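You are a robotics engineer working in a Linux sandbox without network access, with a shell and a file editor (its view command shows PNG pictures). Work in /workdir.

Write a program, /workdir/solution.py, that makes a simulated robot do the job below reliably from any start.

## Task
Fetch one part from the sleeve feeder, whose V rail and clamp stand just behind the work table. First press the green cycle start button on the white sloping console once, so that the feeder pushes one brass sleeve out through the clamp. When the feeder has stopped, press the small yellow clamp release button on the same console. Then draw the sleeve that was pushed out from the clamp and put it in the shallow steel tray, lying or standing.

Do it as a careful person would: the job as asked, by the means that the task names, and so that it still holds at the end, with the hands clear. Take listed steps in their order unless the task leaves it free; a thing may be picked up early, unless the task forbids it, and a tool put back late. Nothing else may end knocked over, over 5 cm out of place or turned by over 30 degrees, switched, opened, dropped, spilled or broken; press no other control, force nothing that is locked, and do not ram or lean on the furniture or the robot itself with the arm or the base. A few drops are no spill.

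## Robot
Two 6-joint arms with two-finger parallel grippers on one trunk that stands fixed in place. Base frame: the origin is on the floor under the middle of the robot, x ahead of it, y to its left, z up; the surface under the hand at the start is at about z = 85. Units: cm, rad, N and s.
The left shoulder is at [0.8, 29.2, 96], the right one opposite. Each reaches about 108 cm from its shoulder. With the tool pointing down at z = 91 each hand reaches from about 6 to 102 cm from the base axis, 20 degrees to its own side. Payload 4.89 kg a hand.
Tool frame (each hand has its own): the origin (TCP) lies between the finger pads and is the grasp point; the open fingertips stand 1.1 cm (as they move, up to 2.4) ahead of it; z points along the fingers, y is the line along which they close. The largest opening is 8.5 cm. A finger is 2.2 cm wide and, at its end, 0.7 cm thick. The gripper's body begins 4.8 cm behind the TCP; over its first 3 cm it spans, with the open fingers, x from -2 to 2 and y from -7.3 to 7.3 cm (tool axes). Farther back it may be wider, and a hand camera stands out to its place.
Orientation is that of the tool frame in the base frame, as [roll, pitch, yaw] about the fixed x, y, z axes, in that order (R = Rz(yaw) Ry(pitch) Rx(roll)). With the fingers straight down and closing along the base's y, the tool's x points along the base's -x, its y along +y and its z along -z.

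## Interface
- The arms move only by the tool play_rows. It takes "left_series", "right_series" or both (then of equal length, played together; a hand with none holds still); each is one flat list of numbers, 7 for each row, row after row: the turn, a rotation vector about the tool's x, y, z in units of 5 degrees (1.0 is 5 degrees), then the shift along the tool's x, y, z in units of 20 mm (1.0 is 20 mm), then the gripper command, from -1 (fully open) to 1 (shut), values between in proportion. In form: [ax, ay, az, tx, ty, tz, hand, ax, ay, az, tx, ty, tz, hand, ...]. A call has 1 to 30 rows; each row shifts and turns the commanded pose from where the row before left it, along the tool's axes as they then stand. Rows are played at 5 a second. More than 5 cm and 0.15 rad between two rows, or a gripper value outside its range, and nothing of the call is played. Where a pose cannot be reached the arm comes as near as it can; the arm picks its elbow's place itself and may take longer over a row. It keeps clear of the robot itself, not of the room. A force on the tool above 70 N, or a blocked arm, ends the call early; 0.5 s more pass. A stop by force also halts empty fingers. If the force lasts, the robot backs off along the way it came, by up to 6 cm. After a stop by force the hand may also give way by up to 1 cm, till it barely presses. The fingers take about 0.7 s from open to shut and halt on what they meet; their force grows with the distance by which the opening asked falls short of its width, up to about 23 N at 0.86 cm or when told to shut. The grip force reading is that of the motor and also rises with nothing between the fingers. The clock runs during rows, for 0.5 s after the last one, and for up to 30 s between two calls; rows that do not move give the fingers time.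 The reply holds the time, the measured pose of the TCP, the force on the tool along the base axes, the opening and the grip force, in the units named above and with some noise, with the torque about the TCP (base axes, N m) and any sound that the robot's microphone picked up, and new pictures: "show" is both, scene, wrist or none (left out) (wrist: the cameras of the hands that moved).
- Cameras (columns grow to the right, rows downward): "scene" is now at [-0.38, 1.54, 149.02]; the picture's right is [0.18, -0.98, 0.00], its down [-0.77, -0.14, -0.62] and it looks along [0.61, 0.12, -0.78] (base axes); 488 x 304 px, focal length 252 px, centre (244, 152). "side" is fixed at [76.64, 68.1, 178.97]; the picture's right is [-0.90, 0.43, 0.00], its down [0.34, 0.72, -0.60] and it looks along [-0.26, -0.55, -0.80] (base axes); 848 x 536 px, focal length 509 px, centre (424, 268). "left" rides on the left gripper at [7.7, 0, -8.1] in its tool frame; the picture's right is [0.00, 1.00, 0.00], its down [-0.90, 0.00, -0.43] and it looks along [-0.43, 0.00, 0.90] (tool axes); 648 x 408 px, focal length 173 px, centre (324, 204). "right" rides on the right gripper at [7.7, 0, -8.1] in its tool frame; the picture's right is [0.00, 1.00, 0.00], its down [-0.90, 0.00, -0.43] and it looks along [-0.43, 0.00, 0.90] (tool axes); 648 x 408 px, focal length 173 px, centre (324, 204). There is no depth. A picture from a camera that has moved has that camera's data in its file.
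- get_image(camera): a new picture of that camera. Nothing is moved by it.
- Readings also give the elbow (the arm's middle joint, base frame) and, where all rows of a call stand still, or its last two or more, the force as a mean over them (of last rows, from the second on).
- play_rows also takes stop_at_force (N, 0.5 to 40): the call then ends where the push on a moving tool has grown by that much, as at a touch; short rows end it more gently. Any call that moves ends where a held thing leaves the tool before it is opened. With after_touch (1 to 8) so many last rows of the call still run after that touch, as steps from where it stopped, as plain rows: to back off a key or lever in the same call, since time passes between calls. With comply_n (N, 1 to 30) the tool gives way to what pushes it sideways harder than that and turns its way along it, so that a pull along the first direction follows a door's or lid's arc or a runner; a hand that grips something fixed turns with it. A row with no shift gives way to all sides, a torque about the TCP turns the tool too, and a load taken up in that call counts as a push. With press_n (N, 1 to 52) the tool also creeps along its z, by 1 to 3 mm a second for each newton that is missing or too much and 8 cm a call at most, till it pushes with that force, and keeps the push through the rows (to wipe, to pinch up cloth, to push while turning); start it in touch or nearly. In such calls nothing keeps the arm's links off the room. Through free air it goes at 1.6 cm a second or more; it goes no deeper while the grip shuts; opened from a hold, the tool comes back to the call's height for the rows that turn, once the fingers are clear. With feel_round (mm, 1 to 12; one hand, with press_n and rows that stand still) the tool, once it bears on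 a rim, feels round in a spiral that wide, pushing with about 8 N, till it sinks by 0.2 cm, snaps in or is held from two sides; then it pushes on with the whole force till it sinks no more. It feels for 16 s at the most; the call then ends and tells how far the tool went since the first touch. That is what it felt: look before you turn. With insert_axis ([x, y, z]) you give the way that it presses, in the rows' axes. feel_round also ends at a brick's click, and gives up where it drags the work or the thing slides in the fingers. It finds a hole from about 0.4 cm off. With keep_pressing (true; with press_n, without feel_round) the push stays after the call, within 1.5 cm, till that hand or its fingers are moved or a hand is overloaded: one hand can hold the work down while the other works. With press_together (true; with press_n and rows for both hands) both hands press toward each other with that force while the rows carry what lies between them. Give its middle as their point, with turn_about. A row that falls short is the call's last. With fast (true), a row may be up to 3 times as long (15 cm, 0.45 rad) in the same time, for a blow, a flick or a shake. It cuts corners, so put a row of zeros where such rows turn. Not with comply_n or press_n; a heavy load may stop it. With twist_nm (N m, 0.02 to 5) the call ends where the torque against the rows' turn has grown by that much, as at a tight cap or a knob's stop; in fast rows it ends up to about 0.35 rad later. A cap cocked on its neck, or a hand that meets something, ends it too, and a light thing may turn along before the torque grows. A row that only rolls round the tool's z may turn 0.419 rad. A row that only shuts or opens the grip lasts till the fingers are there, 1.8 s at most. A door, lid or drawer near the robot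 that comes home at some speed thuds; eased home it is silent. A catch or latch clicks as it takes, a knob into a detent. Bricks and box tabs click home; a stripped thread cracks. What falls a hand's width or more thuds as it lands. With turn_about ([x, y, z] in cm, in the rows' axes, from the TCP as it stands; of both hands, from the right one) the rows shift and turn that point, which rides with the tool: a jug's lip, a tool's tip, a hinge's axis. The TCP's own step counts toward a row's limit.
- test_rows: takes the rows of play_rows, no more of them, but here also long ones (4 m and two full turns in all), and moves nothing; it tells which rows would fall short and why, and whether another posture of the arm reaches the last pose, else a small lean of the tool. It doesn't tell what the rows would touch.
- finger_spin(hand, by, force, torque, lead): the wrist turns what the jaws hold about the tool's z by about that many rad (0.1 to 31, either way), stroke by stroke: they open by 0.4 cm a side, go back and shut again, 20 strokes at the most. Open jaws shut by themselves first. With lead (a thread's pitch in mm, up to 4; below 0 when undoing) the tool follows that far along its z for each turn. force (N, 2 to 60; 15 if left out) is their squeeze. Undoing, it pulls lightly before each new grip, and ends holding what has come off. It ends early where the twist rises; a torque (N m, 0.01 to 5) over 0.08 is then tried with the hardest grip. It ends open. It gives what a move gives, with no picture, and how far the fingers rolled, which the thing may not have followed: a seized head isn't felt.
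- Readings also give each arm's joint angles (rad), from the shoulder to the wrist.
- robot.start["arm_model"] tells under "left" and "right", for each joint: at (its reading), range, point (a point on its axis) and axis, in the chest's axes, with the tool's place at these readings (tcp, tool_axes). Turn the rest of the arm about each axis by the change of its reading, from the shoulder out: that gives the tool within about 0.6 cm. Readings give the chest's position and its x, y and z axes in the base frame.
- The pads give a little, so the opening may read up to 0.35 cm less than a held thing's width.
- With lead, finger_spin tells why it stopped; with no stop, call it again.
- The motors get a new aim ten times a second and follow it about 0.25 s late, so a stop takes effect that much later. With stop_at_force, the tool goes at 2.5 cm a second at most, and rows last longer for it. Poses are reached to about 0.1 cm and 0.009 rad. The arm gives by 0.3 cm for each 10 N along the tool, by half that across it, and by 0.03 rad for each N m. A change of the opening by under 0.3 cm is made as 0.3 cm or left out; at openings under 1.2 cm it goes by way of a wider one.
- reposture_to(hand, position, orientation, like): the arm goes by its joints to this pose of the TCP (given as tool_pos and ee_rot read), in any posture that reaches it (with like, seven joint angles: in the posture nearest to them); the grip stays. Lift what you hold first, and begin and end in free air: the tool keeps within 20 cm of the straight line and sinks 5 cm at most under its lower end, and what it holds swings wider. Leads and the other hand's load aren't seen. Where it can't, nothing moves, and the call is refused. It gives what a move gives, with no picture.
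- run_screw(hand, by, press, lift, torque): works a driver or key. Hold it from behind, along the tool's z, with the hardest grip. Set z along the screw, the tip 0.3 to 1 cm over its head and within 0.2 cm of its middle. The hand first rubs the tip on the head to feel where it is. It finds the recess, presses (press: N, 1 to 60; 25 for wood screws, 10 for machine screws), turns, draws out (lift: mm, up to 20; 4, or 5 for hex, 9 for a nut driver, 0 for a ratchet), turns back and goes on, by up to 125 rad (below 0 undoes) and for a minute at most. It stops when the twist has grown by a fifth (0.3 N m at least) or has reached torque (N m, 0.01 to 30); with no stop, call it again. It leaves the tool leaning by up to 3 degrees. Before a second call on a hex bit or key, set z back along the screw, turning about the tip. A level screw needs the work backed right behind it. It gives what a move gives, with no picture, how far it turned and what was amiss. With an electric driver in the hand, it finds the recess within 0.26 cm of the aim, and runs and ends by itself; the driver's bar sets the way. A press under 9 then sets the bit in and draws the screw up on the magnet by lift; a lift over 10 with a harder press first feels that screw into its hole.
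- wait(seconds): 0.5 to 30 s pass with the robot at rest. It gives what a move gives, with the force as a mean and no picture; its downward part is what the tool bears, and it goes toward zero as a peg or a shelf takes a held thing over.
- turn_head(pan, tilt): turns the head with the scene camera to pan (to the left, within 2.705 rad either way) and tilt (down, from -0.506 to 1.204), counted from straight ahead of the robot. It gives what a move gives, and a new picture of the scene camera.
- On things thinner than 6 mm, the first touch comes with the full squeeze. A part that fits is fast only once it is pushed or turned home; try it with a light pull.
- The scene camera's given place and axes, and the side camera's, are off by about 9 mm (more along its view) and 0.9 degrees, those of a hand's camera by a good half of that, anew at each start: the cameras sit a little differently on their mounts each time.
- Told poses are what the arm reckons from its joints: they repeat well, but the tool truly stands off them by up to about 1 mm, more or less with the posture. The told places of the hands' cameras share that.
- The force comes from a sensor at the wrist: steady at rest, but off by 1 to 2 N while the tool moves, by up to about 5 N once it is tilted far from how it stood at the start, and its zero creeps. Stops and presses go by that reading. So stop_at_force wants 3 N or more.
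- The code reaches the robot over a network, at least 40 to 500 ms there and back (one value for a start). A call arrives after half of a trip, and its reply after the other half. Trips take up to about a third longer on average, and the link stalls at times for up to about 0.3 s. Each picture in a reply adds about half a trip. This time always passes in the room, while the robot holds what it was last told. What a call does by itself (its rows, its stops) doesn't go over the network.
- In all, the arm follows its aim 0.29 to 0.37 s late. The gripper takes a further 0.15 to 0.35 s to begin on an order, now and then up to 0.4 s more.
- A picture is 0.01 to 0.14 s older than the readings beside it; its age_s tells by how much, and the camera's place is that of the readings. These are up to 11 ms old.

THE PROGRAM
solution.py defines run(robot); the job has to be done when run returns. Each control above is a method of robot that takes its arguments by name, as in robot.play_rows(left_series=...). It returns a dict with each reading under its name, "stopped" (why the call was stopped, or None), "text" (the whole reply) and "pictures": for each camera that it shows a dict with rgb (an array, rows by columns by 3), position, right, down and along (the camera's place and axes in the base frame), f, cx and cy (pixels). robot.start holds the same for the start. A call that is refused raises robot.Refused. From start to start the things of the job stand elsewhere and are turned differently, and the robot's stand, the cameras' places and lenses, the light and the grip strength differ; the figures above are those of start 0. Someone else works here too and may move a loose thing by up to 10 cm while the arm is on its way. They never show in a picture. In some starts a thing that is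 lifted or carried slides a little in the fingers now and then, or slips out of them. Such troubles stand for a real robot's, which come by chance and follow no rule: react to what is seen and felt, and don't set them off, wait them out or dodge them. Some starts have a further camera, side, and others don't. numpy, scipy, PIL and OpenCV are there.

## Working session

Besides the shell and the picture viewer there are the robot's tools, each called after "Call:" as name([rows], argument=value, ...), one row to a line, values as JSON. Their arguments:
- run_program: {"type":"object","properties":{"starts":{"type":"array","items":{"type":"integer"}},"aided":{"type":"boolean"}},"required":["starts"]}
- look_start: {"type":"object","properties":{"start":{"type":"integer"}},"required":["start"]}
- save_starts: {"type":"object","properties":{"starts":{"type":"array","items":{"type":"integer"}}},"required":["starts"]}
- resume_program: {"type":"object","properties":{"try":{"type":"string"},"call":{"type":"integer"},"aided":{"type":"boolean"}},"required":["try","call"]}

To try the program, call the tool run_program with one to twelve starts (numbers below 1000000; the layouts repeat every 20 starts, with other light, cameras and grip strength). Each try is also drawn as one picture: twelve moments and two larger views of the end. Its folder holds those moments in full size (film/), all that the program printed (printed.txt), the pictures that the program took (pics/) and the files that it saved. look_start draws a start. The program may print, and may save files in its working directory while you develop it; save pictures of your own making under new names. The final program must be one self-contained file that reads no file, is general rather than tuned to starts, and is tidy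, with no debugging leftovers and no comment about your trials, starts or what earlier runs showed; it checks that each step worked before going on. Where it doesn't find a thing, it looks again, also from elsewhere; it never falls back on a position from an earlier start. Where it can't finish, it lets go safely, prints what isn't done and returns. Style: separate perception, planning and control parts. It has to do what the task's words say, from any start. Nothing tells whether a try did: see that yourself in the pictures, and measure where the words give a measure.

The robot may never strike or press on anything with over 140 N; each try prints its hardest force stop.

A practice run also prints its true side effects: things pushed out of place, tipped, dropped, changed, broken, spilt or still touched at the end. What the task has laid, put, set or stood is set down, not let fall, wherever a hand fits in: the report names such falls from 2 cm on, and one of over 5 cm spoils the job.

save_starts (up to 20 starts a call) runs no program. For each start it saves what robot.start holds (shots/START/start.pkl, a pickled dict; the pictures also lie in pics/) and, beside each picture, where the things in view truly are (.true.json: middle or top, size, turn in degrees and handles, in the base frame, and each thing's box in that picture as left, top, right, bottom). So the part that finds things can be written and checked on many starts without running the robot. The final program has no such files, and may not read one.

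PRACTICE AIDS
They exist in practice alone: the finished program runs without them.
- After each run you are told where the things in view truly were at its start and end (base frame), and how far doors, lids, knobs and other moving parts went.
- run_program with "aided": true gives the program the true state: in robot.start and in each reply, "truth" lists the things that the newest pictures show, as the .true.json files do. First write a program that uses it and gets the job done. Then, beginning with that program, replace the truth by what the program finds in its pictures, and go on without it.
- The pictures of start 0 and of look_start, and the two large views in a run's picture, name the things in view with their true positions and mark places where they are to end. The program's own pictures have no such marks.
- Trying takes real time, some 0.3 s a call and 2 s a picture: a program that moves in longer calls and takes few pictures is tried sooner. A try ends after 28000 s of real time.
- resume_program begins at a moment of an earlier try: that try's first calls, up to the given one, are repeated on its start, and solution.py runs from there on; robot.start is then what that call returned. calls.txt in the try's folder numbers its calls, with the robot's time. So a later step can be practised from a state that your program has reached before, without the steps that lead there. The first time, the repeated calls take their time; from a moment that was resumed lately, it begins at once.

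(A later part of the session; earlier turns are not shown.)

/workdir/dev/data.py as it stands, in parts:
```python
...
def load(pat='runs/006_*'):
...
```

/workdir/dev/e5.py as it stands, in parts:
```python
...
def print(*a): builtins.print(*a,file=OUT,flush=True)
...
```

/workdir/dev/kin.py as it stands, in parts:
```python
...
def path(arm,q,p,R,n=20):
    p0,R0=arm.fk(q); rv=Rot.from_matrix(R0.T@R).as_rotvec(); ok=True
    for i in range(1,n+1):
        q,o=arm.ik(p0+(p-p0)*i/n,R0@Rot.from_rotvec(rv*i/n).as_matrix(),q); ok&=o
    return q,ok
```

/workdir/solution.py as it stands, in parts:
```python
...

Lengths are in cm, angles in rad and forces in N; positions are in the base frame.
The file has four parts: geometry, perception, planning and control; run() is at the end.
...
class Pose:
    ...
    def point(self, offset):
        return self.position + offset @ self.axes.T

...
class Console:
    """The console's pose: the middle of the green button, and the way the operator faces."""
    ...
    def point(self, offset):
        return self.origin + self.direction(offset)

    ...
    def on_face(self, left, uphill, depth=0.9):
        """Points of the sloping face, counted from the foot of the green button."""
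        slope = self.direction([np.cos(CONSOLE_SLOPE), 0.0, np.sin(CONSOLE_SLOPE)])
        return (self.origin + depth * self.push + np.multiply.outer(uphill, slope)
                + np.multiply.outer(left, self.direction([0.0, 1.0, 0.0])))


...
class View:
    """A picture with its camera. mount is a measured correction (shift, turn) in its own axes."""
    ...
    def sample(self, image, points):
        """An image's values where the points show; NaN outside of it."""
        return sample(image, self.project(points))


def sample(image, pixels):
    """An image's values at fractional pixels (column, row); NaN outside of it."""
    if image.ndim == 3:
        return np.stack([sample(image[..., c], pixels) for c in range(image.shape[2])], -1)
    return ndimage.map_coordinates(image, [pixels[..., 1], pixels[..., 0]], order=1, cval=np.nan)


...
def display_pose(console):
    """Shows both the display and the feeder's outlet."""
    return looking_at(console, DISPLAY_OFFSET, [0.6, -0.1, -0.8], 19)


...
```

Call:
run_program(starts=[110,111,112,113,114,115,116,117,118,119])

```text
start 110: the program ran to its end; ended at 118 s after 73 calls; force stops 0; side effects: none; picture: runs/019_start110/film.png
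truly, at the start (base frame, cm): cycle start button middle [92.5, 8.2, 95.8], slid to -0.0 (shut 0.0, open 0.4); clamp release button middle [92.5, -7.0, 95.8], slid to -0.0 (shut 0.0, open 0.4); brass sleeve middle [103.5, 43.3, 104.8], turned -180.0 degrees; blank tray top [42.9, 2.2, 85.4], turned -114.0 degrees; gauge plunger middle [71.0, -36.0, 105.2], slid to -0.0 (shut 0.0, open 5.2); steel tray middle [42.9, 2.2, 86.1], turned -114.0 degrees; turned brass sleeve middle [67.0, 23.0, 88.3], turned 20.0 degrees; parts scale tare button middle [62.9, -1.5, 86.9], slid to -0.0 (shut 0.0, open 0.2)
truly, at the end (base frame, cm): cycle start button middle [92.5, 8.2, 95.8], slid to -0.0 (shut 0.0, open 0.4); clamp release button middle [92.5, -7.0, 95.8], slid to -0.0 (shut 0.0, open 0.4); brass sleeve middle [41.8, 1.5, 88.1], turned 23.0 degrees; blank tray top [42.9, 2.2, 85.4], turned -114.0 degrees; steel tray middle [42.9, 2.2, 86.1], turned -114.0 degrees; parts scale tare button middle [62.9, -1.5, 86.9], slid to -0.0 (shut 0.0, open 0.2); gauge plunger middle [71.0, -36.0, 105.2], slid to -0.0 (shut 0.0, open 5.2); cleaning cloth middle [71.0, -17.0, 85.3], its own corners [[64.3, -11.1, 85.1], [64.2, -11.7, 85.3], [64.6, -11.6, 85.4], [64.9, -11.2, 85.6]], 27% lying open; parts scale middle [71.5, 4.0, 85.9], turned -90.0 degrees
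truly, parts that move: cycle start button slides from 0 (shut) to 4 (open) mm: -0 at the start, -0 to -0 on the way, -0 at the end; clamp release button slides from 0 (shut) to 4 (open) mm: -0 at the start, -0 to -0 on the way, -0 at the end; gauge plunger slides from 0 (shut) to 52 (open) mm: -0 at the start, -0 to -0 on the way, -0 at the end; parts scale tare button slides from 0 (shut) to 2 (open) mm: -0 at the start, -0 to -0 on the way, -0 at the end; slide back button slides from 0 (shut) to 4 (open) mm: -0 at the start, -0 to -0 on the way, -0 at the end; slide out button slides from 0 (shut) to 4 (open) mm: -0 at the start, -0 to -0 on the way, -0 at the end; clamp button slides from 0 (shut) to 4 (open) mm: -0 at the start, -0 to -0 on the way, -0 at the end; ram back button slides from 0 (shut) to 4 (open) mm: -0 at the start, -0 to -0 on the way, -0 at the end
Done: the sleeve is in the tray.

start 111: the program ran to its end; ended at 117 s after 73 calls; force stops 0; side effects: none; picture: runs/019_start111/film.png
truly, at the start (base frame, cm): cycle start button middle [92.5, 8.2, 95.8], slid to -0.0 (shut 0.0, open 0.4); clamp release button middle [92.5, -7.0, 95.8], slid to -0.0 (shut 0.0, open 0.4); brass sleeve middle [103.5, 43.3, 104.8], turned 180.0 degrees; blank tray top [43.3, 31.6, 85.4], turned -13.0 degrees; gauge plunger middle [71.0, -36.0, 105.2], slid to -0.0 (shut 0.0, open 5.2); steel tray middle [43.3, 31.6, 86.1], turned -13.0 degrees; turned brass sleeve middle [67.0, 23.0, 88.3], turned 20.0 degrees; parts scale tare button middle [62.9, -1.5, 86.9], slid to -0.0 (shut 0.0, open 0.2); turned brass sleeve middle [74.4, 35.0, 88.9], turned -27.0 degrees
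truly, at the end (base frame, cm): cycle start button middle [92.5, 8.2, 95.8], slid to -0.0 (shut 0.0, open 0.4); clamp release button middle [92.5, -7.0, 95.8], slid to -0.0 (shut 0.0, open 0.4); brass sleeve middle [43.2, 31.8, 88.1], turned 55.0 degrees; blank tray top [43.3, 31.6, 85.4], turned -13.0 degrees; steel tray middle [43.3, 31.6, 86.1], turned -13.0 degrees; turned brass sleeve middle [67.0, 23.0, 88.3], turned 20.0 degrees; parts scale tare button middle [62.9, -1.5, 86.9], slid to -0.0 (shut 0.0, open 0.2); parts scale middle [71.5, 4.0, 85.9], turned -90.0 degrees; gauge plunger middle [71.0, -36.0, 105.2], slid to -0.0 (shut 0.0, open 5.2); turned brass sleeve middle [74.4, 35.0, 88.9], turned -27.0 degrees; turned brass sleeve middle [78.5, 22.0, 88.3], turned 67.0 degrees; pocket tray middle [70.5, 42.5, 85.8], turned -90.0 degrees
truly, parts that move: cycle start button slides from 0 (shut) to 4 (open) mm: -0 at the start, -0 to -0 on the way, -0 at the end; clamp release button slides from 0 (shut) to 4 (open) mm: -0 at the start, -0 to -0 on the way, -0 at the end; gauge plunger slides from 0 (shut) to 52 (open) mm: -0 at the start, -0 to -0 on the way, -0 at the end; parts scale tare button slides from 0 (shut) to 2 (open) mm: -0 at the start, -0 to -0 on the way, -0 at the end; slide back button slides from 0 (shut) to 4 (open) mm: -0 at the start, -0 to -0 on the way, -0 at the end; slide out button slides from 0 (shut) to 4 (open) mm: -0 at the start, -0 to -0 on the way, -0 at the end; clamp button slides from 0 (shut) to 4 (open) mm: -0 at the start, -0 to -0 on the way, -0 at the end; ram back button slides from 0 (shut) to 4 (open) mm: -0 at the start, -0 to -0 on the way, -0 at the end
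Done: the sleeve is in the tray.

start 112: the program ran to its end; ended at 126 s after 73 calls; force stops 0; side effects: none; picture: runs/019_start112/film.png
truly, at the start (base frame, cm): cycle start button middle [92.5, 3.2, 95.8], slid to -0.0 (shut 0.0, open 0.4); clamp release button middle [92.5, -12.0, 95.8], slid to -0.0 (shut 0.0, open 0.4); brass sleeve middle [103.5, 38.3, 104.8], turned 180.0 degrees; blank tray top [46.7, 9.0, 85.4], turned -171.0 degrees; gauge plunger middle [71.0, -41.0, 105.2], slid to -0.0 (shut 0.0, open 5.2); parts scale tare button middle [62.9, -6.5, 86.9], slid to -0.0 (shut 0.0, open 0.2); cleaning cloth middle [71.0, -22.0, 85.3], its own corners [[64.3, -16.1, 85.1], [64.2, -16.7, 85.3], [64.6, -16.6, 85.4], [64.9, -16.2, 85.6]], 27% lying open; steel tray middle [46.7, 9.0, 86.1], turned -171.0 degrees; turned brass sleeve middle [67.0, 18.0, 88.3], turned 20.0 degrees
truly, at the end (base frame, cm): cycle start button middle [92.5, 3.2, 95.8], slid to -0.0 (shut 0.0, open 0.4); clamp release button middle [92.5, -12.0, 95.8], slid to -0.0 (shut 0.0, open 0.4); brass sleeve middle [46.4, 8.8, 88.1], turned 31.0 degrees; blank tray top [46.7, 9.0, 85.4], turned -171.0 degrees; steel tray middle [46.7, 9.0, 86.1], turned -171.0 degrees; parts scale tare button middle [62.9, -6.5, 86.9], slid to -0.0 (shut 0.0, open 0.2); parts scale middle [71.5, -1.0, 85.9], turned -90.0 degrees; turned brass sleeve middle [67.0, 18.0, 88.3], turned 20.0 degrees; gauge plunger middle [71.0, -41.0, 105.2], slid to -0.0 (shut 0.0, open 5.2); cleaning cloth middle [71.0, -22.0, 85.3], its own corners [[64.3, -16.1, 85.1], [64.2, -16.7, 85.3], [64.6, -16.6, 85.4], [64.9, -16.2, 85.6]], 27% lying open
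truly, parts that move: cycle start button slides from 0 (shut) to 4 (open) mm: -0 at the start, -0 to -0 on the way, -0 at the end; clamp release button slides from 0 (shut) to 4 (open) mm: -0 at the start, -0 to -0 on the way, -0 at the end; gauge plunger slides from 0 (shut) to 52 (open) mm: -0 at the start, -0 to -0 on the way, -0 at the end; parts scale tare button slides from 0 (shut) to 2 (open) mm: -0 at the start, -0 to -0 on the way, -0 at the end; slide back button slides from 0 (shut) to 4 (open) mm: -0 at the start, -0 to -0 on the way, -0 at the end; clamp pad slides from 0 (shut) to 8 (open) mm: 0 at the start, 0 to 3.5 on the way, -0 at the end; slide out button slides from 0 (shut) to 4 (open) mm: -0 at the start, -0 to -0 on the way, -0 at the end; clamp button slides from 0 (shut) to 4 (open) mm: -0 at the start, -0 to -0 on the way, -0 at the end
Done: the sleeve is in the tray.

start 113: the program ran to its end; ended at 106 s after 73 calls; force stops 0; side effects: none; picture: runs/019_start113/film.png
truly, at the start (base frame, cm): cycle start button middle [87.5, -1.8, 95.8], slid to -0.0 (shut 0.0, open 0.4); clamp release button middle [87.5, -17.0, 95.8], slid to -0.0 (shut 0.0, open 0.4); brass sleeve middle [98.5, 33.3, 104.8], turned -180.0 degrees; blank tray top [39.5, 2.7, 85.4], turned -25.0 degrees; gauge plunger middle [66.0, -46.0, 105.2], slid to -0.0 (shut 0.0, open 5.2); cleaning cloth middle [66.0, -27.0, 85.3], its own corners [[59.3, -21.1, 85.1], [59.2, -21.7, 85.3], [59.6, -21.6, 85.4], [59.9, -21.2, 85.6]], 27% lying open; parts scale tare button middle [57.9, -11.5, 86.9], slid to -0.0 (shut 0.0, open 0.2); feeder emergency stop middle [83.3, -31.8, 95.9], slid to 0.0 (shut 0.0, open 0.8); steel tray middle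 [39.5, 2.7, 86.1], turned -25.0 degrees
truly, at the end (base frame, cm): cycle start button middle [87.5, -1.8, 95.8], slid to -0.0 (shut 0.0, open 0.4); clamp release button middle [87.5, -17.0, 95.8], slid to -0.0 (shut 0.0, open 0.4); brass sleeve middle [38.5, 2.1, 88.1], turned 20.0 degrees; blank tray top [39.5, 2.7, 85.4], turned -25.0 degrees; steel tray middle [39.5, 2.7, 86.1], turned -25.0 degrees; parts scale tare button middle [57.9, -11.5, 86.9], slid to -0.0 (shut 0.0, open 0.2); gauge plunger middle [66.0, -46.0, 105.2], slid to -0.0 (shut 0.0, open 5.2); parts scale middle [66.5, -6.0, 85.9], turned -90.0 degrees; turned brass sleeve middle [62.0, 13.0, 88.3], turned 20.0 degrees
truly, parts that move: cycle start button slides from 0 (shut) to 4 (open) mm: -0 at the start, -0 to -0 on the way, -0 at the end; clamp release button slides from 0 (shut) to 4 (open) mm: -0 at the start, -0 to -0 on the way, -0 at the end; gauge plunger slides from 0 (shut) to 52 (open) mm: -0 at the start, -0 to -0 on the way, -0 at the end; parts scale tare button slides from 0 (shut) to 2 (open) mm: -0 at the start, -0 to -0 on the way, -0 at the end; feeder emergency stop slides from 0 (shut) to 8 (open) mm: 0 at the start, 0 to 0 on the way, 0 at the end; clamp pad slides from 0 (shut) to 8 (open) mm: 0 at the start, 0 to 3.5 on the way, 0 at the end; slide back button slides from 0 (shut) to 4 (open) mm: -0 at the start, -0 to -0 on the way, -0 at the end; slide out button slides from 0 (shut) to 4 (open) mm: -0 at the start, -0 to -0 on the way, -0 at the end
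Done: the sleeve is in the tray.

start 114: the program ran to its end; ended at 118 s after 73 calls; force stops 0; side effects: none; picture: runs/019_start114/film.png
truly, at the start (base frame, cm): cycle start button middle [87.5, 3.2, 95.8], slid to -0.0 (shut 0.0, open 0.4); clamp release button middle [87.5, -12.0, 95.8], slid to -0.0 (shut 0.0, open 0.4); brass sleeve middle [98.5, 38.3, 104.8], turned 180.0 degrees; blank tray top [39.8, 28.6, 85.4], turned -127.0 degrees; gauge plunger middle [66.0, -41.0, 105.2], slid to -0.0 (shut 0.0, open 5.2); turned brass sleeve middle [62.0, 18.0, 88.3], turned 20.0 degrees; steel tray middle [39.8, 28.6, 86.1], turned -127.0 degrees; turned brass sleeve middle [69.4, 30.0, 88.9], turned -27.0 degrees; cleaning cloth middle [66.0, -22.0, 85.3], its own corners [[59.3, -16.1, 85.1], [59.2, -16.7, 85.3], [59.6, -16.6, 85.4], [59.9, -16.2, 85.6]], 27% lying open; parts scale tare button middle [57.9, -6.5, 86.9], slid to -0.0 (shut 0.0, open 0.2); pocket tray middle [65.5, 37.5, 85.8], turned -90.0 degrees; turned brass sleeve middle [73.5, 17.0, 88.3], turned 67.0 degrees; feeder emergency stop middle [83.3, -26.8, 95.9], slid to 0.0 (shut 0.0, open 0.8); turned brass sleeve middle [69.4, 45.0, 88.9], turned -74.0 degrees; ram out button middle [82.0, -19.6, 92.2], slid to -0.0 (shut 0.0, open 0.4); blue-ringed brass sleeve middle [80.0, 26.5, 88.2], turned -121.0 degrees
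truly, at the end (base frame, cm): cycle start button middle [87.5, 3.2, 95.8], slid to -0.0 (shut 0.0, open 0.4); clamp release button middle [87.5, -12.0, 95.8], slid to -0.0 (shut 0.0, open 0.4); brass sleeve middle [38.9, 27.9, 88.1], turned 49.0 degrees; blank tray top [39.8, 28.6, 85.4], turned -127.0 degrees; steel tray middle [39.8, 28.6, 86.1], turned -127.0 degrees; turned brass sleeve middle [62.0, 18.0, 88.3], turned 20.0 degrees; gauge plunger middle [66.0, -41.0, 105.2], slid to -0.0 (shut 0.0, open 5.2); parts scale tare button middle [57.9, -6.5, 86.9], slid to -0.0 (shut 0.0, open 0.2); turned brass sleeve middle [69.4, 30.0, 88.9], turned -27.0 degrees; turned brass sleeve middle [73.5, 17.0, 88.3], turned 67.0 degrees; parts scale middle [66.5, -1.0, 85.9], turned -90.0 degrees; pocket tray middle [65.5, 37.5, 85.8], turned -90.0 degrees
truly, parts that move: cycle start button slides from 0 (shut) to 4 (open) mm: -0 at the start, -0 to -0 on the way, -0 at the end; clamp release button slides from 0 (shut) to 4 (open) mm: -0 at the start, -0 to -0 on the way, -0 at the end; gauge plunger slides from 0 (shut) to 52 (open) mm: -0 at the start, -0 to -0 on the way, -0 at the end; parts scale tare button slides from 0 (shut) to 2 (open) mm: -0 at the start, -0 to -0 on the way, -0 at the end; feeder emergency stop slides from 0 (shut) to 8 (open) mm: 0 at the start, 0 to 0 on the way, 0 at the end; ram out button slides from 0 (shut) to 4 (open) mm: -0 at the start, -0 to -0 on the way, -0 at the end; press lever turns from 0 (shut) to 80 (open) degrees: -0 at the start, -0 to -0 on the way, -0 at the end; slide back button slides from 0 (shut) to 4 (open) mm: -0 at the start, -0 to -0 on the way, -0 at the end
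Done: the sleeve is in the tray.

start 115: the program ran to its end; ended at 133 s after 73 calls; force stops 0; side effects: none; picture: runs/019_start115/film.png
truly, at the start (base frame, cm): cycle start button middle [87.5, 3.2, 95.8], slid to -0.0 (shut 0.0, open 0.4); clamp release button middle [87.5, -12.0, 95.8], slid to -0.0 (shut 0.0, open 0.4); brass sleeve middle [98.5, 38.3, 104.8], turned -180.0 degrees; blank tray top [39.6, -4.8, 85.4], turned 106.0 degrees; turned brass sleeve middle [62.0, 18.0, 88.3], turned 20.0 degrees; turned brass sleeve middle [69.4, 30.0, 88.9], turned -27.0 degrees; turned brass sleeve middle [73.5, 17.0, 88.3], turned 67.0 degrees; pocket tray middle [65.5, 37.5, 85.8], turned -90.0 degrees; turned brass sleeve middle [69.4, 45.0, 88.9], turned -74.0 degrees; blue-ringed brass sleeve middle [80.0, 26.5, 88.2], turned -121.0 degrees
truly, at the end (base frame, cm): cycle start button middle [87.5, 3.2, 95.8], slid to -0.0 (shut 0.0, open 0.4); clamp release button middle [87.5, -12.0, 95.8], slid to -0.0 (shut 0.0, open 0.4); brass sleeve middle [39.7, -4.7, 88.1], turned 15.0 degrees; blank tray top [39.6, -4.8, 85.4], turned 106.0 degrees; steel tray middle [39.6, -4.8, 86.1], turned 106.0 degrees; gauge plunger middle [66.0, -41.0, 105.2], slid to -0.0 (shut 0.0, open 5.2); parts scale tare button middle [57.9, -6.5, 86.9], slid to -0.0 (shut 0.0, open 0.2); cleaning cloth middle [66.0, -22.0, 85.3], its own corners [[59.3, -16.1, 85.1], [59.2, -16.7, 85.3], [59.6, -16.6, 85.4], [59.9, -16.2, 85.6]], 27% lying open; parts scale middle [66.5, -1.0, 85.9], turned -90.0 degrees; press lever middle [75.7, -67.6, 114.8], turned to -0.0 degrees (shut 0.0, open 80.0)
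truly, parts that move: cycle start button slides from 0 (shut) to 4 (open) mm: -0 at the start, -0 to -0 on the way, -0 at the end; clamp release button slides from 0 (shut) to 4 (open) mm: -0 at the start, -0 to -0 on the way, -0 at the end; gauge plunger slides from 0 (shut) to 52 (open) mm: -0 at the start, -0 to -0 on the way, -0 at the end; press lever turns from 0 (shut) to 80 (open) degrees: -0 at the start, -0 to -0 on the way, -0 at the end; slide back button slides from 0 (shut) to 4 (open) mm: -0 at the start, -0 to -0 on the way, -0 at the end; clamp pad slides from 0 (shut) to 8 (open) mm: 0 at the start, 0 to 3.5 on the way, -0 at the end; clamp button slides from 0 (shut) to 4 (open) mm: -0 at the start, -0 to -0 on the way, -0 at the end; slide out button slides from 0 (shut) to 4 (open) mm: -0 at the start, -0 to -0 on the way, -0 at the end
Done: the sleeve is in the tray.

start 116: the program ran to its end; ended at 116 s after 73 calls; force stops 0; side effects: none; picture: runs/019_start116/film.png
truly, at the start (base frame, cm): cycle start button middle [82.5, 3.2, 95.8], slid to -0.0 (shut 0.0, open 0.4); clamp release button middle [82.5, -12.0, 95.8], slid to -0.0 (shut 0.0, open 0.4); brass sleeve middle [93.5, 38.3, 104.8], turned 180.0 degrees; blank tray top [35.7, 24.8, 85.4], turned -57.0 degrees; gauge plunger middle [61.0, -41.0, 105.2], slid to -0.0 (shut 0.0, open 5.2); parts scale tare button middle [52.9, -6.5, 86.9], slid to -0.0 (shut 0.0, open 0.2); cleaning cloth middle [61.0, -22.0, 85.3], its own corners [[54.3, -16.1, 85.1], [54.2, -16.7, 85.3], [54.6, -16.6, 85.4], [54.9, -16.2, 85.6]], 27% lying open; feeder emergency stop middle [78.3, -26.8, 95.9], slid to 0.0 (shut 0.0, open 0.8); ram out button middle [77.0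, -19.6, 92.2], slid to -0.0 (shut 0.0, open 0.4); turned brass sleeve middle [57.0, 18.0, 88.3], turned 20.0 degrees; ram back button middle [77.0, -12.0, 92.2], slid to -0.0 (shut 0.0, open 0.4); turned brass sleeve middle [64.4, 30.0, 88.9], turned -27.0 degrees; counter reset button middle [82.5, -19.6, 95.8], slid to -0.0 (shut 0.0, open 0.4); parts scale middle [61.5, -1.0, 85.9], turned -90.0 degrees; slide out button middle [77.0, -4.4, 92.2], slid to -0.0 (shut 0.0, open 0.4); chain switch middle [87.9, -20.0, 99.8], turned to -0.0 degrees (shut 0.0, open 90.0)
truly, at the end (base frame, cm): cycle start button middle [82.5, 3.2, 95.8], slid to -0.0 (shut 0.0, open 0.4); clamp release button middle [82.5, -12.0, 95.8], slid to -0.0 (shut 0.0, open 0.4); brass sleeve middle [34.1, 23.6, 88.1], turned -140.0 degrees; blank tray top [35.7, 24.8, 85.4], turned -57.0 degrees; steel tray middle [35.7, 24.8, 86.1], turned -57.0 degrees; turned brass sleeve middle [57.0, 18.0, 88.3], turned 20.0 degrees; gauge plunger middle [61.0, -41.0, 105.2], slid to -0.0 (shut 0.0, open 5.2); parts scale tare button middle [52.9, -6.5, 86.9], slid to -0.0 (shut 0.0, open 0.2); parts scale middle [61.5, -1.0, 85.9], turned -90.0 degrees; turned brass sleeve middle [64.4, 30.0, 88.9], turned -27.0 degrees; turned brass sleeve middle [68.5, 17.0, 88.3], turned 67.0 degrees; press lever middle [70.7, -67.6, 114.8], turned to -0.0 degrees (shut 0.0, open 80.0); pocket tray middle [60.5, 37.5, 85.8], turned -90.0 degrees; press ram middle [69.0, -63.0, 103.0], slid to 0.0 (shut 0.0, open 3.6)
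truly, parts that move: cycle start button slides from 0 (shut) to 4 (open) mm: -0 at the start, -0 to -0 on the way, -0 at the end; clamp release button slides from 0 (shut) to 4 (open) mm: -0 at the start, -0 to -0 on the way, -0 at the end; gauge plunger slides from 0 (shut) to 52 (open) mm: -0 at the start, -0 to -0 on the way, -0 at the end; parts scale tare button slides from 0 (shut) to 2 (open) mm: -0 at the start, -0 to -0 on the way, -0 at the end; feeder emergency stop slides from 0 (shut) to 8 (open) mm: 0 at the start, 0 to 0 on the way, 0 at the end; ram out button slides from 0 (shut) to 4 (open) mm: -0 at the start, -0 to -0 on the way, -0 at the end; ram back button slides from 0 (shut) to 4 (open) mm: -0 at the start, -0 to -0 on the way, -0 at the end; counter reset button slides from 0 (shut) to 4 (open) mm: -0 at the start, -0 to -0 on the way, -0 at the end
Done: the sleeve is in the tray.

start 117: the program ran to its end; ended at 119 s after 73 calls; force stops 0; side effects: none; picture: runs/019_start117/film.png
truly, at the start (base frame, cm): cycle start button middle [92.5, 3.2, 95.8], slid to -0.0 (shut 0.0, open 0.4); clamp release button middle [92.5, -12.0, 95.8], slid to -0.0 (shut 0.0, open 0.4); brass sleeve middle [103.5, 38.3, 104.8], turned 180.0 degrees; blank tray top [43.2, 27.3, 85.4], turned -8.0 degrees; turned brass sleeve middle [67.0, 18.0, 88.3], turned 20.0 degrees; steel tray middle [43.2, 27.3, 86.1], turned -8.0 degrees; turned brass sleeve middle [74.4, 30.0, 88.9], turned -27.0 degrees; gauge plunger middle [71.0, -41.0, 105.2], slid to -0.0 (shut 0.0, open 5.2); turned brass sleeve middle [78.5, 17.0, 88.3], turned 67.0 degrees; parts scale tare button middle [62.9, -6.5, 86.9], slid to -0.0 (shut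 0.0, open 0.2); pocket tray middle [70.5, 37.5, 85.8], turned -90.0 degrees; parts scale middle [71.5, -1.0, 85.9], turned -90.0 degrees
truly, at the end (base frame, cm): cycle start button middle [92.5, 3.2, 95.8], slid to -0.0 (shut 0.0, open 0.4); clamp release button middle [92.5, -12.0, 95.8], slid to -0.0 (shut 0.0, open 0.4); brass sleeve middle [42.3, 26.5, 88.1], turned 48.0 degrees; blank tray top [43.2, 27.3, 85.4], turned -8.0 degrees; steel tray middle [43.2, 27.3, 86.1], turned -8.0 degrees; turned brass sleeve middle [67.0, 18.0, 88.3], turned 20.0 degrees; parts scale tare button middle [62.9, -6.5, 86.9], slid to -0.0 (shut 0.0, open 0.2); gauge plunger middle [71.0, -41.0, 105.2], slid to -0.0 (shut 0.0, open 5.2); turned brass sleeve middle [74.4, 30.0, 88.9], turned -27.0 degrees; parts scale middle [71.5, -1.0, 85.9], turned -90.0 degrees; turned brass sleeve middle [78.5, 17.0, 88.3], turned 67.0 degrees; pocket tray middle [70.5, 37.5, 85.8], turned -90.0 degrees
truly, parts that move: cycle start button slides from 0 (shut) to 4 (open) mm: -0 at the start, -0 to -0 on the way, -0 at the end; clamp release button slides from 0 (shut) to 4 (open) mm: -0 at the start, -0 to -0 on the way, -0 at the end; gauge plunger slides from 0 (shut) to 52 (open) mm: -0 at the start, -0 to -0 on the way, -0 at the end; parts scale tare button slides from 0 (shut) to 2 (open) mm: -0 at the start, -0 to -0 on the way, -0 at the end; slide back button slides from 0 (shut) to 4 (open) mm: -0 at the start, -0 to -0 on the way, -0 at the end; clamp pad slides from 0 (shut) to 8 (open) mm: 0 at the start, 0 to 3.5 on the way, 0 at the end; slide out button slides from 0 (shut) to 4 (open) mm: -0 at the start, -0 to -0 on the way, -0 at the end; clamp button slides from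 0 (shut) to 4 (open) mm: -0 at the start, -0 to -0 on the way, -0 at the end
Done: the sleeve is in the tray.

start 118: the program ran to its end; ended at 101 s after 73 calls; force stops 0; side effects: none; picture: runs/019_start118/film.png
truly, at the start (base frame, cm): cycle start button middle [87.5, -1.8, 95.8], slid to -0.0 (shut 0.0, open 0.4); clamp release button middle [87.5, -17.0, 95.8], slid to -0.0 (shut 0.0, open 0.4); brass sleeve middle [98.5, 33.3, 104.8], turned -180.0 degrees; blank tray top [37.1, 23.6, 85.4], turned 81.0 degrees; gauge plunger middle [66.0, -46.0, 105.2], slid to -0.0 (shut 0.0, open 5.2); parts scale tare button middle [57.9, -11.5, 86.9], slid to -0.0 (shut 0.0, open 0.2); turned brass sleeve middle [62.0, 13.0, 88.3], turned 20.0 degrees; cleaning cloth middle [66.0, -27.0, 85.3], its own corners [[59.3, -21.1, 85.1], [59.2, -21.7, 85.3], [59.6, -21.6, 85.4], [59.9, -21.2, 85.6]], 27% lying open; steel tray middle [37.1, 23.6, 86.1], turned 81.0 degrees; feeder emergency stop middle [83.3, -31.8, 95.9], slid to 0.0 (shut 0.0, open 0.8); turned brass sleeve middle [69.4, 25.0, 88.9], turned -27.0 degrees
truly, at the end (base frame, cm): cycle start button middle [87.5, -1.8, 95.8], slid to -0.0 (shut 0.0, open 0.4); clamp release button middle [87.5, -17.0, 95.8], slid to -0.0 (shut 0.0, open 0.4); brass sleeve middle [36.9, 24.0, 88.1], turned 40.0 degrees; blank tray top [37.1, 23.6, 85.4], turned 81.0 degrees; steel tray middle [37.1, 23.6, 86.1], turned 81.0 degrees; turned brass sleeve middle [62.0, 13.0, 88.3], turned 20.0 degrees; gauge plunger middle [66.0, -46.0, 105.2], slid to -0.0 (shut 0.0, open 5.2); parts scale tare button middle [57.9, -11.5, 86.9], slid to -0.0 (shut 0.0, open 0.2); turned brass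 sleeve middle [69.4, 25.0, 88.9], turned -27.0 degrees; parts scale middle [66.5, -6.0, 85.9], turned -90.0 degrees; turned brass sleeve middle [73.5, 12.0, 88.3], turned 67.0 degrees; pocket tray middle [65.5, 32.5, 85.8], turned -90.0 degrees
truly, parts that move: cycle start button slides from 0 (shut) to 4 (open) mm: -0 at the start, -0 to -0 on the way, -0 at the end; clamp release button slides from 0 (shut) to 4 (open) mm: -0 at the start, -0 to -0 on the way, -0 at the end; gauge plunger slides from 0 (shut) to 52 (open) mm: -0 at the start, -0 to -0 on the way, -0 at the end; parts scale tare button slides from 0 (shut) to 2 (open) mm: -0 at the start, -0 to -0 on the way, -0 at the end; feeder emergency stop slides from 0 (shut) to 8 (open) mm: 0 at the start, 0 to 0 on the way, 0 at the end; clamp pad slides from 0 (shut) to 8 (open) mm: 0 at the start, 0 to 3.5 on the way, 0 at the end; slide back button slides from 0 (shut) to 4 (open) mm: -0 at the start, -0 to -0 on the way, -0 at the end; slide out button slides from 0 (shut) to 4 (open) mm: -0 at the start, -0 to -0 on the way, -0 at the end
Done: the sleeve is in the tray.

start 119: the program ran to its end; ended at 132 s after 73 calls; force stops 0; side effects: none; picture: runs/019_start119/film.png
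truly, at the start (base frame, cm): cycle start button middle [87.5, 3.2, 95.8], slid to -0.0 (shut 0.0, open 0.4); clamp release button middle [87.5, -12.0, 95.8], slid to -0.0 (shut 0.0, open 0.4); brass sleeve middle [98.5, 38.3, 104.8], turned -180.0 degrees; blank tray top [39.1, 18.0, 85.4], turned -129.0 degrees; steel tray middle [39.1, 18.0, 86.1], turned -129.0 degrees; turned brass sleeve middle [62.0, 18.0, 88.3], turned 20.0 degrees
truly, at the end (base frame, cm): cycle start button middle [87.5, 3.2, 95.8], slid to -0.0 (shut 0.0, open 0.4); clamp release button middle [87.5, -12.0, 95.8], slid to -0.0 (shut 0.0, open 0.4); brass sleeve middle [39.1, 18.4, 88.1], turned 35.0 degrees; blank tray top [39.1, 18.0, 85.4], turned -129.0 degrees; steel tray middle [39.1, 18.0, 86.1], turned -129.0 degrees; parts scale tare button middle [57.9, -6.5, 86.9], slid to -0.0 (shut 0.0, open 0.2); gauge plunger middle [66.0, -41.0, 105.2], slid to -0.0 (shut 0.0, open 5.2); turned brass sleeve middle [62.0, 18.0, 88.3], turned 20.0 degrees; parts scale middle [66.5, -1.0, 85.9], turned -90.0 degrees; turned brass sleeve middle [73.5, 17.0, 88.3], turned 67.0 degrees; press lever middle [75.7, -67.6, 114.8], turned to -0.0 degrees (shut 0.0, open 80.0)
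truly, parts that move: cycle start button slides from 0 (shut) to 4 (open) mm: -0 at the start, -0 to -0 on the way, -0 at the end; clamp release button slides from 0 (shut) to 4 (open) mm: -0 at the start, -0 to -0 on the way, -0 at the end; gauge plunger slides from 0 (shut) to 52 (open) mm: -0 at the start, -0 to -0 on the way, -0 at the end; slide back button slides from 0 (shut) to 4 (open) mm: -0 at the start, -0 to -0 on the way, -0 at the end; clamp pad slides from 0 (shut) to 8 (open) mm: 0 at the start, 0 to 3.5 on the way, 0 at the end; clamp button slides from 0 (shut) to 4 (open) mm: -0 at the start, -0 to -0 on the way, -0 at the end; slide out button slides from 0 (shut) to 4 (open) mm: -0 at the start, -0 to -0 on the way, -0 at the end; parts scale tare button slides from 0 (shut) to 2 (open) mm: -0 at the start, -0 to -0 on the way, -0 at the end
Done: the sleeve is in the tray.
```

View /workdir/runs/018_start102/film.png

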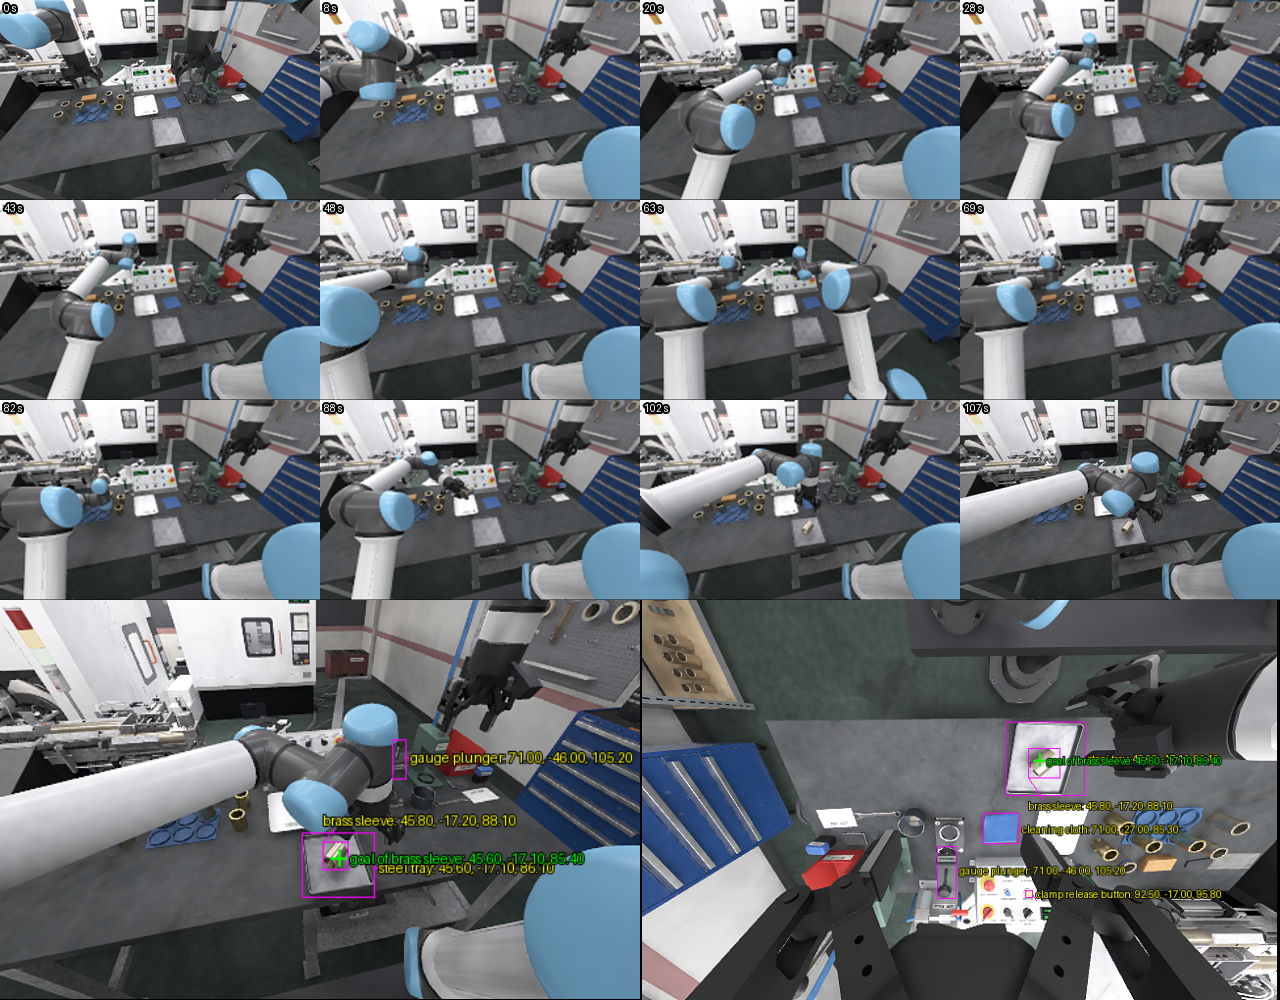

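```bash
cd /workdir && ls runs/019_start119 runs/019_start119/pics | head -60; head -50 runs/019_start119/calls.txt | cut -c1-200; for d in runs/018_* runs/019_*; do echo -n "$(basename $d): "; grep -c after_touch $d/calls.txt | tr '\n' ' '; cat $d/printed.txt | tr '\n' ' '; echo; done; md5sum solution.py
```

```text
runs/019_start119:
calls.txt
film
film.png
pics
printed.txt
solution.py

runs/019_start119/pics:
000_left.json
000_left.png
000_right.json
000_right.png
000_scene.json
000_scene.png
000_side.json
000_side.png
003_left.json
003_left.png
006_left.json
006_left.png
007_right.json
007_right.png
009_left.json
009_left.png
012_left.json
012_left.png
015_left.json
015_left.png
019_left.json
019_left.png
022_left.json
022_left.png
026_left.json
026_left.png
029_left.json
029_left.png
032_left.json
032_left.png
040_left.json
040_left.png
042_left.json
042_left.png
045_left.json
045_left.png
048_left.json
048_left.png
050_left.json
050_left.png
053_left.json
053_left.png
055_left.json
055_left.png
075_left.json
075_left.png
088_left.json
088_left.png
092_left.json
092_left.png
1 2.3 s play_rows
2 4.1 s play_rows
3 4.4 s get_image
4 6.8 s play_rows
5 7.1 s get_image
6 7.7 s get_image
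7 11.2 s play_rows
8 11.7 s get_image
9 14.2 s play_rows
10 14.6 s get_image
11 15.5 s test_rows
12 16.7 s play_rows
13 17.1 s get_image
14 18.0 s test_rows
15 21.1 s play_rows
16 21.5 s get_image
17 22.2 s test_rows
18 25.1 s play_rows
19 25.4 s get_image
20 26.1 s test_rows
21 28.3 s play_rows
22 28.6 s get_image
23 29.3 s test_rows
24 32.1 s play_rows
25 32.5 s get_image
26 36.2 s play_rows
27 36.6 s get_image
28 39.2 s play_rows
29 39.6 s test_rows
30 41.6 s play_rows
31 46.7 s play_rows
32 48.3 s play_rows
33 48.6 s get_image
34 51.7 s wait
35 52.2 s get_image
36 55.2 s wait
37 55.6 s get_image
38 58.0 s play_rows
39 58.3 s get_image
40 61.9 s play_rows
41 62.2 s get_image
42 64.5 s play_rows
43 64.9 s get_image
44 66.4 s play_rows
45 66.8 s get_image
46 70.0 s play_rows
47 70.3 s test_rows
48 74.5 s play_rows
49 79.5 s play_rows
50 83.7 s play_rows
018_start100: 0 Done: the sleeve is in the tray. 
018_start101: 0 Done: the sleeve is in the tray. 
018_start102: 0 Done: the sleeve is in the tray. 
018_start103: 0 Done: the sleeve is in the tray. 
018_start104: 0 Done: the sleeve is in the tray. 
018_start105: 0 Done: the sleeve is in the tray. 
018_start106: 0 Done: the sleeve is in the tray. 
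018_start107: 0 Done: the sleeve is in the tray. 
018_start108: 0 Done: the sleeve is in the tray. 
018_start109: 0 Done: the sleeve is in the tray. 
019_start110: 0 Done: the sleeve is in the tray. 
019_start111: 0 Done: the sleeve is in the tray. 
019_start112: 0 Done: the sleeve is in the tray. 
019_start113: 0 Done: the sleeve is in the tray. 
019_start114: 0 Done: the sleeve is in the tray. 
019_start115: 0 Done: the sleeve is in the tray. 
019_start116: 0 Done: the sleeve is in the tray. 
019_start117: 0 Done: the sleeve is in the tray. 
019_start118: 0 Done: the sleeve is in the tray. 
019_start119: 0 Done: the sleeve is in the tray. 
e680c62e000042a15eca1a086a47b753  solution.py
```

```bash
cd /workdir && for s in 102 103 105; do echo == $s; diff <(awk '{print $4}' runs/019_start119/calls.txt) <(awk '{print $4}' runs/018_start$s/calls.txt) | tr '\n' ' '; echo; done
python - <<'E'
import glob,json,sys,numpy as np,cv2,importlib.util,os
from PIL import Image
sys.path.insert(0,'/workdir')
import solution as S
G={100:(82.5,3.2),101:(87.5,3.2),102:(92.5,-1.8),103:(87.5,3.2),104:(87.5,-1.8),105:(87.5,3.2),106:(87.5,3.2),107:(92.5,3.2),108:(87.5,3.2),109:(82.5,8.2),110:(92.5,8.2),111:(92.5,8.2),112:(92.5,3.2),113:(87.5,-1.8),114:(87.5,3.2),115:(87.5,3.2),116:(82.5,3.2),117:(92.5,3.2),118:(87.5,-1.8),119:(87.5,3.2)}
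rows=[]
for s,(x,y) in G.items():
    d=glob.glob(f'runs/01[89]_start{s}')[0]; c=S.Console(np.array([x,y,95.8]),0.0); tiles=[]
    for n in (29,32,40,48):
        pass
    fs=sorted(glob.glob(d+'/pics/*_left.json')); w=S.display_pose(c)
    sel=[]
    for f in fs:
        j=json.load(open(f))
        if np.linalg.norm(np.array(j['position'])-w.point(S.CAMERA_IN_TOOL))<2.5: sel.append((f,j))
    for f,j in (sel[0],sel[1],sel[-1]):
        j['rgb']=np.array(Image.open(f[:-5]+'.png').convert('RGB')); v=S.View(j)
        up,left=np.meshgrid(np.arange(10.4,4.0,-0.08),np.arange(3.5,-10.5,-0.07),indexing='ij')
        tiles.append((np.nan_to_num(v.sample(v.rgb,c.on_face(left,up)))*255).astype(np.uint8).copy())
    t=np.hstack(tiles); cv2.putText(t,str(s),(2,76),0,0.45,(255,0,0),1); rows.append(t)
im=np.hstack([np.vstack(rows[:10]),np.zeros((len(rows[0])*10,20,3),np.uint8),np.vstack(rows[10:])])
Image.fromarray(im).save('dev/final_displays.png'); print(im.shape)
E
rm -rf __pycache__
```

```text
== 102
57a58,60 > test_rows > test_rows > test_rows 59a63,65 > test_rows > test_rows > test_rows 
== 103
57a58,59 > test_rows > test_rows 59a62,63 > test_rows > test_rows 
== 105
57a58,59 > test_rows > test_rows 59a62,63 > test_rows > test_rows 
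(800, 1220, 3)
```

View /workdir/dev/final_displays.png

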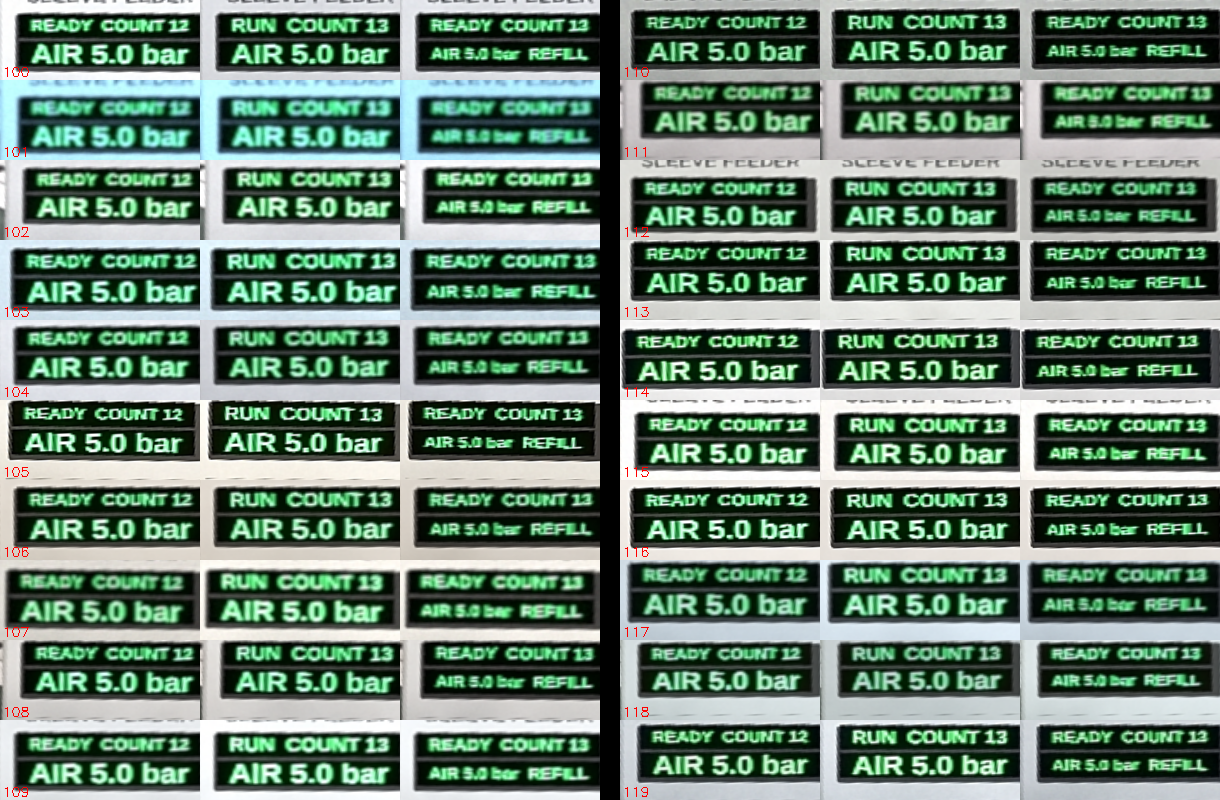

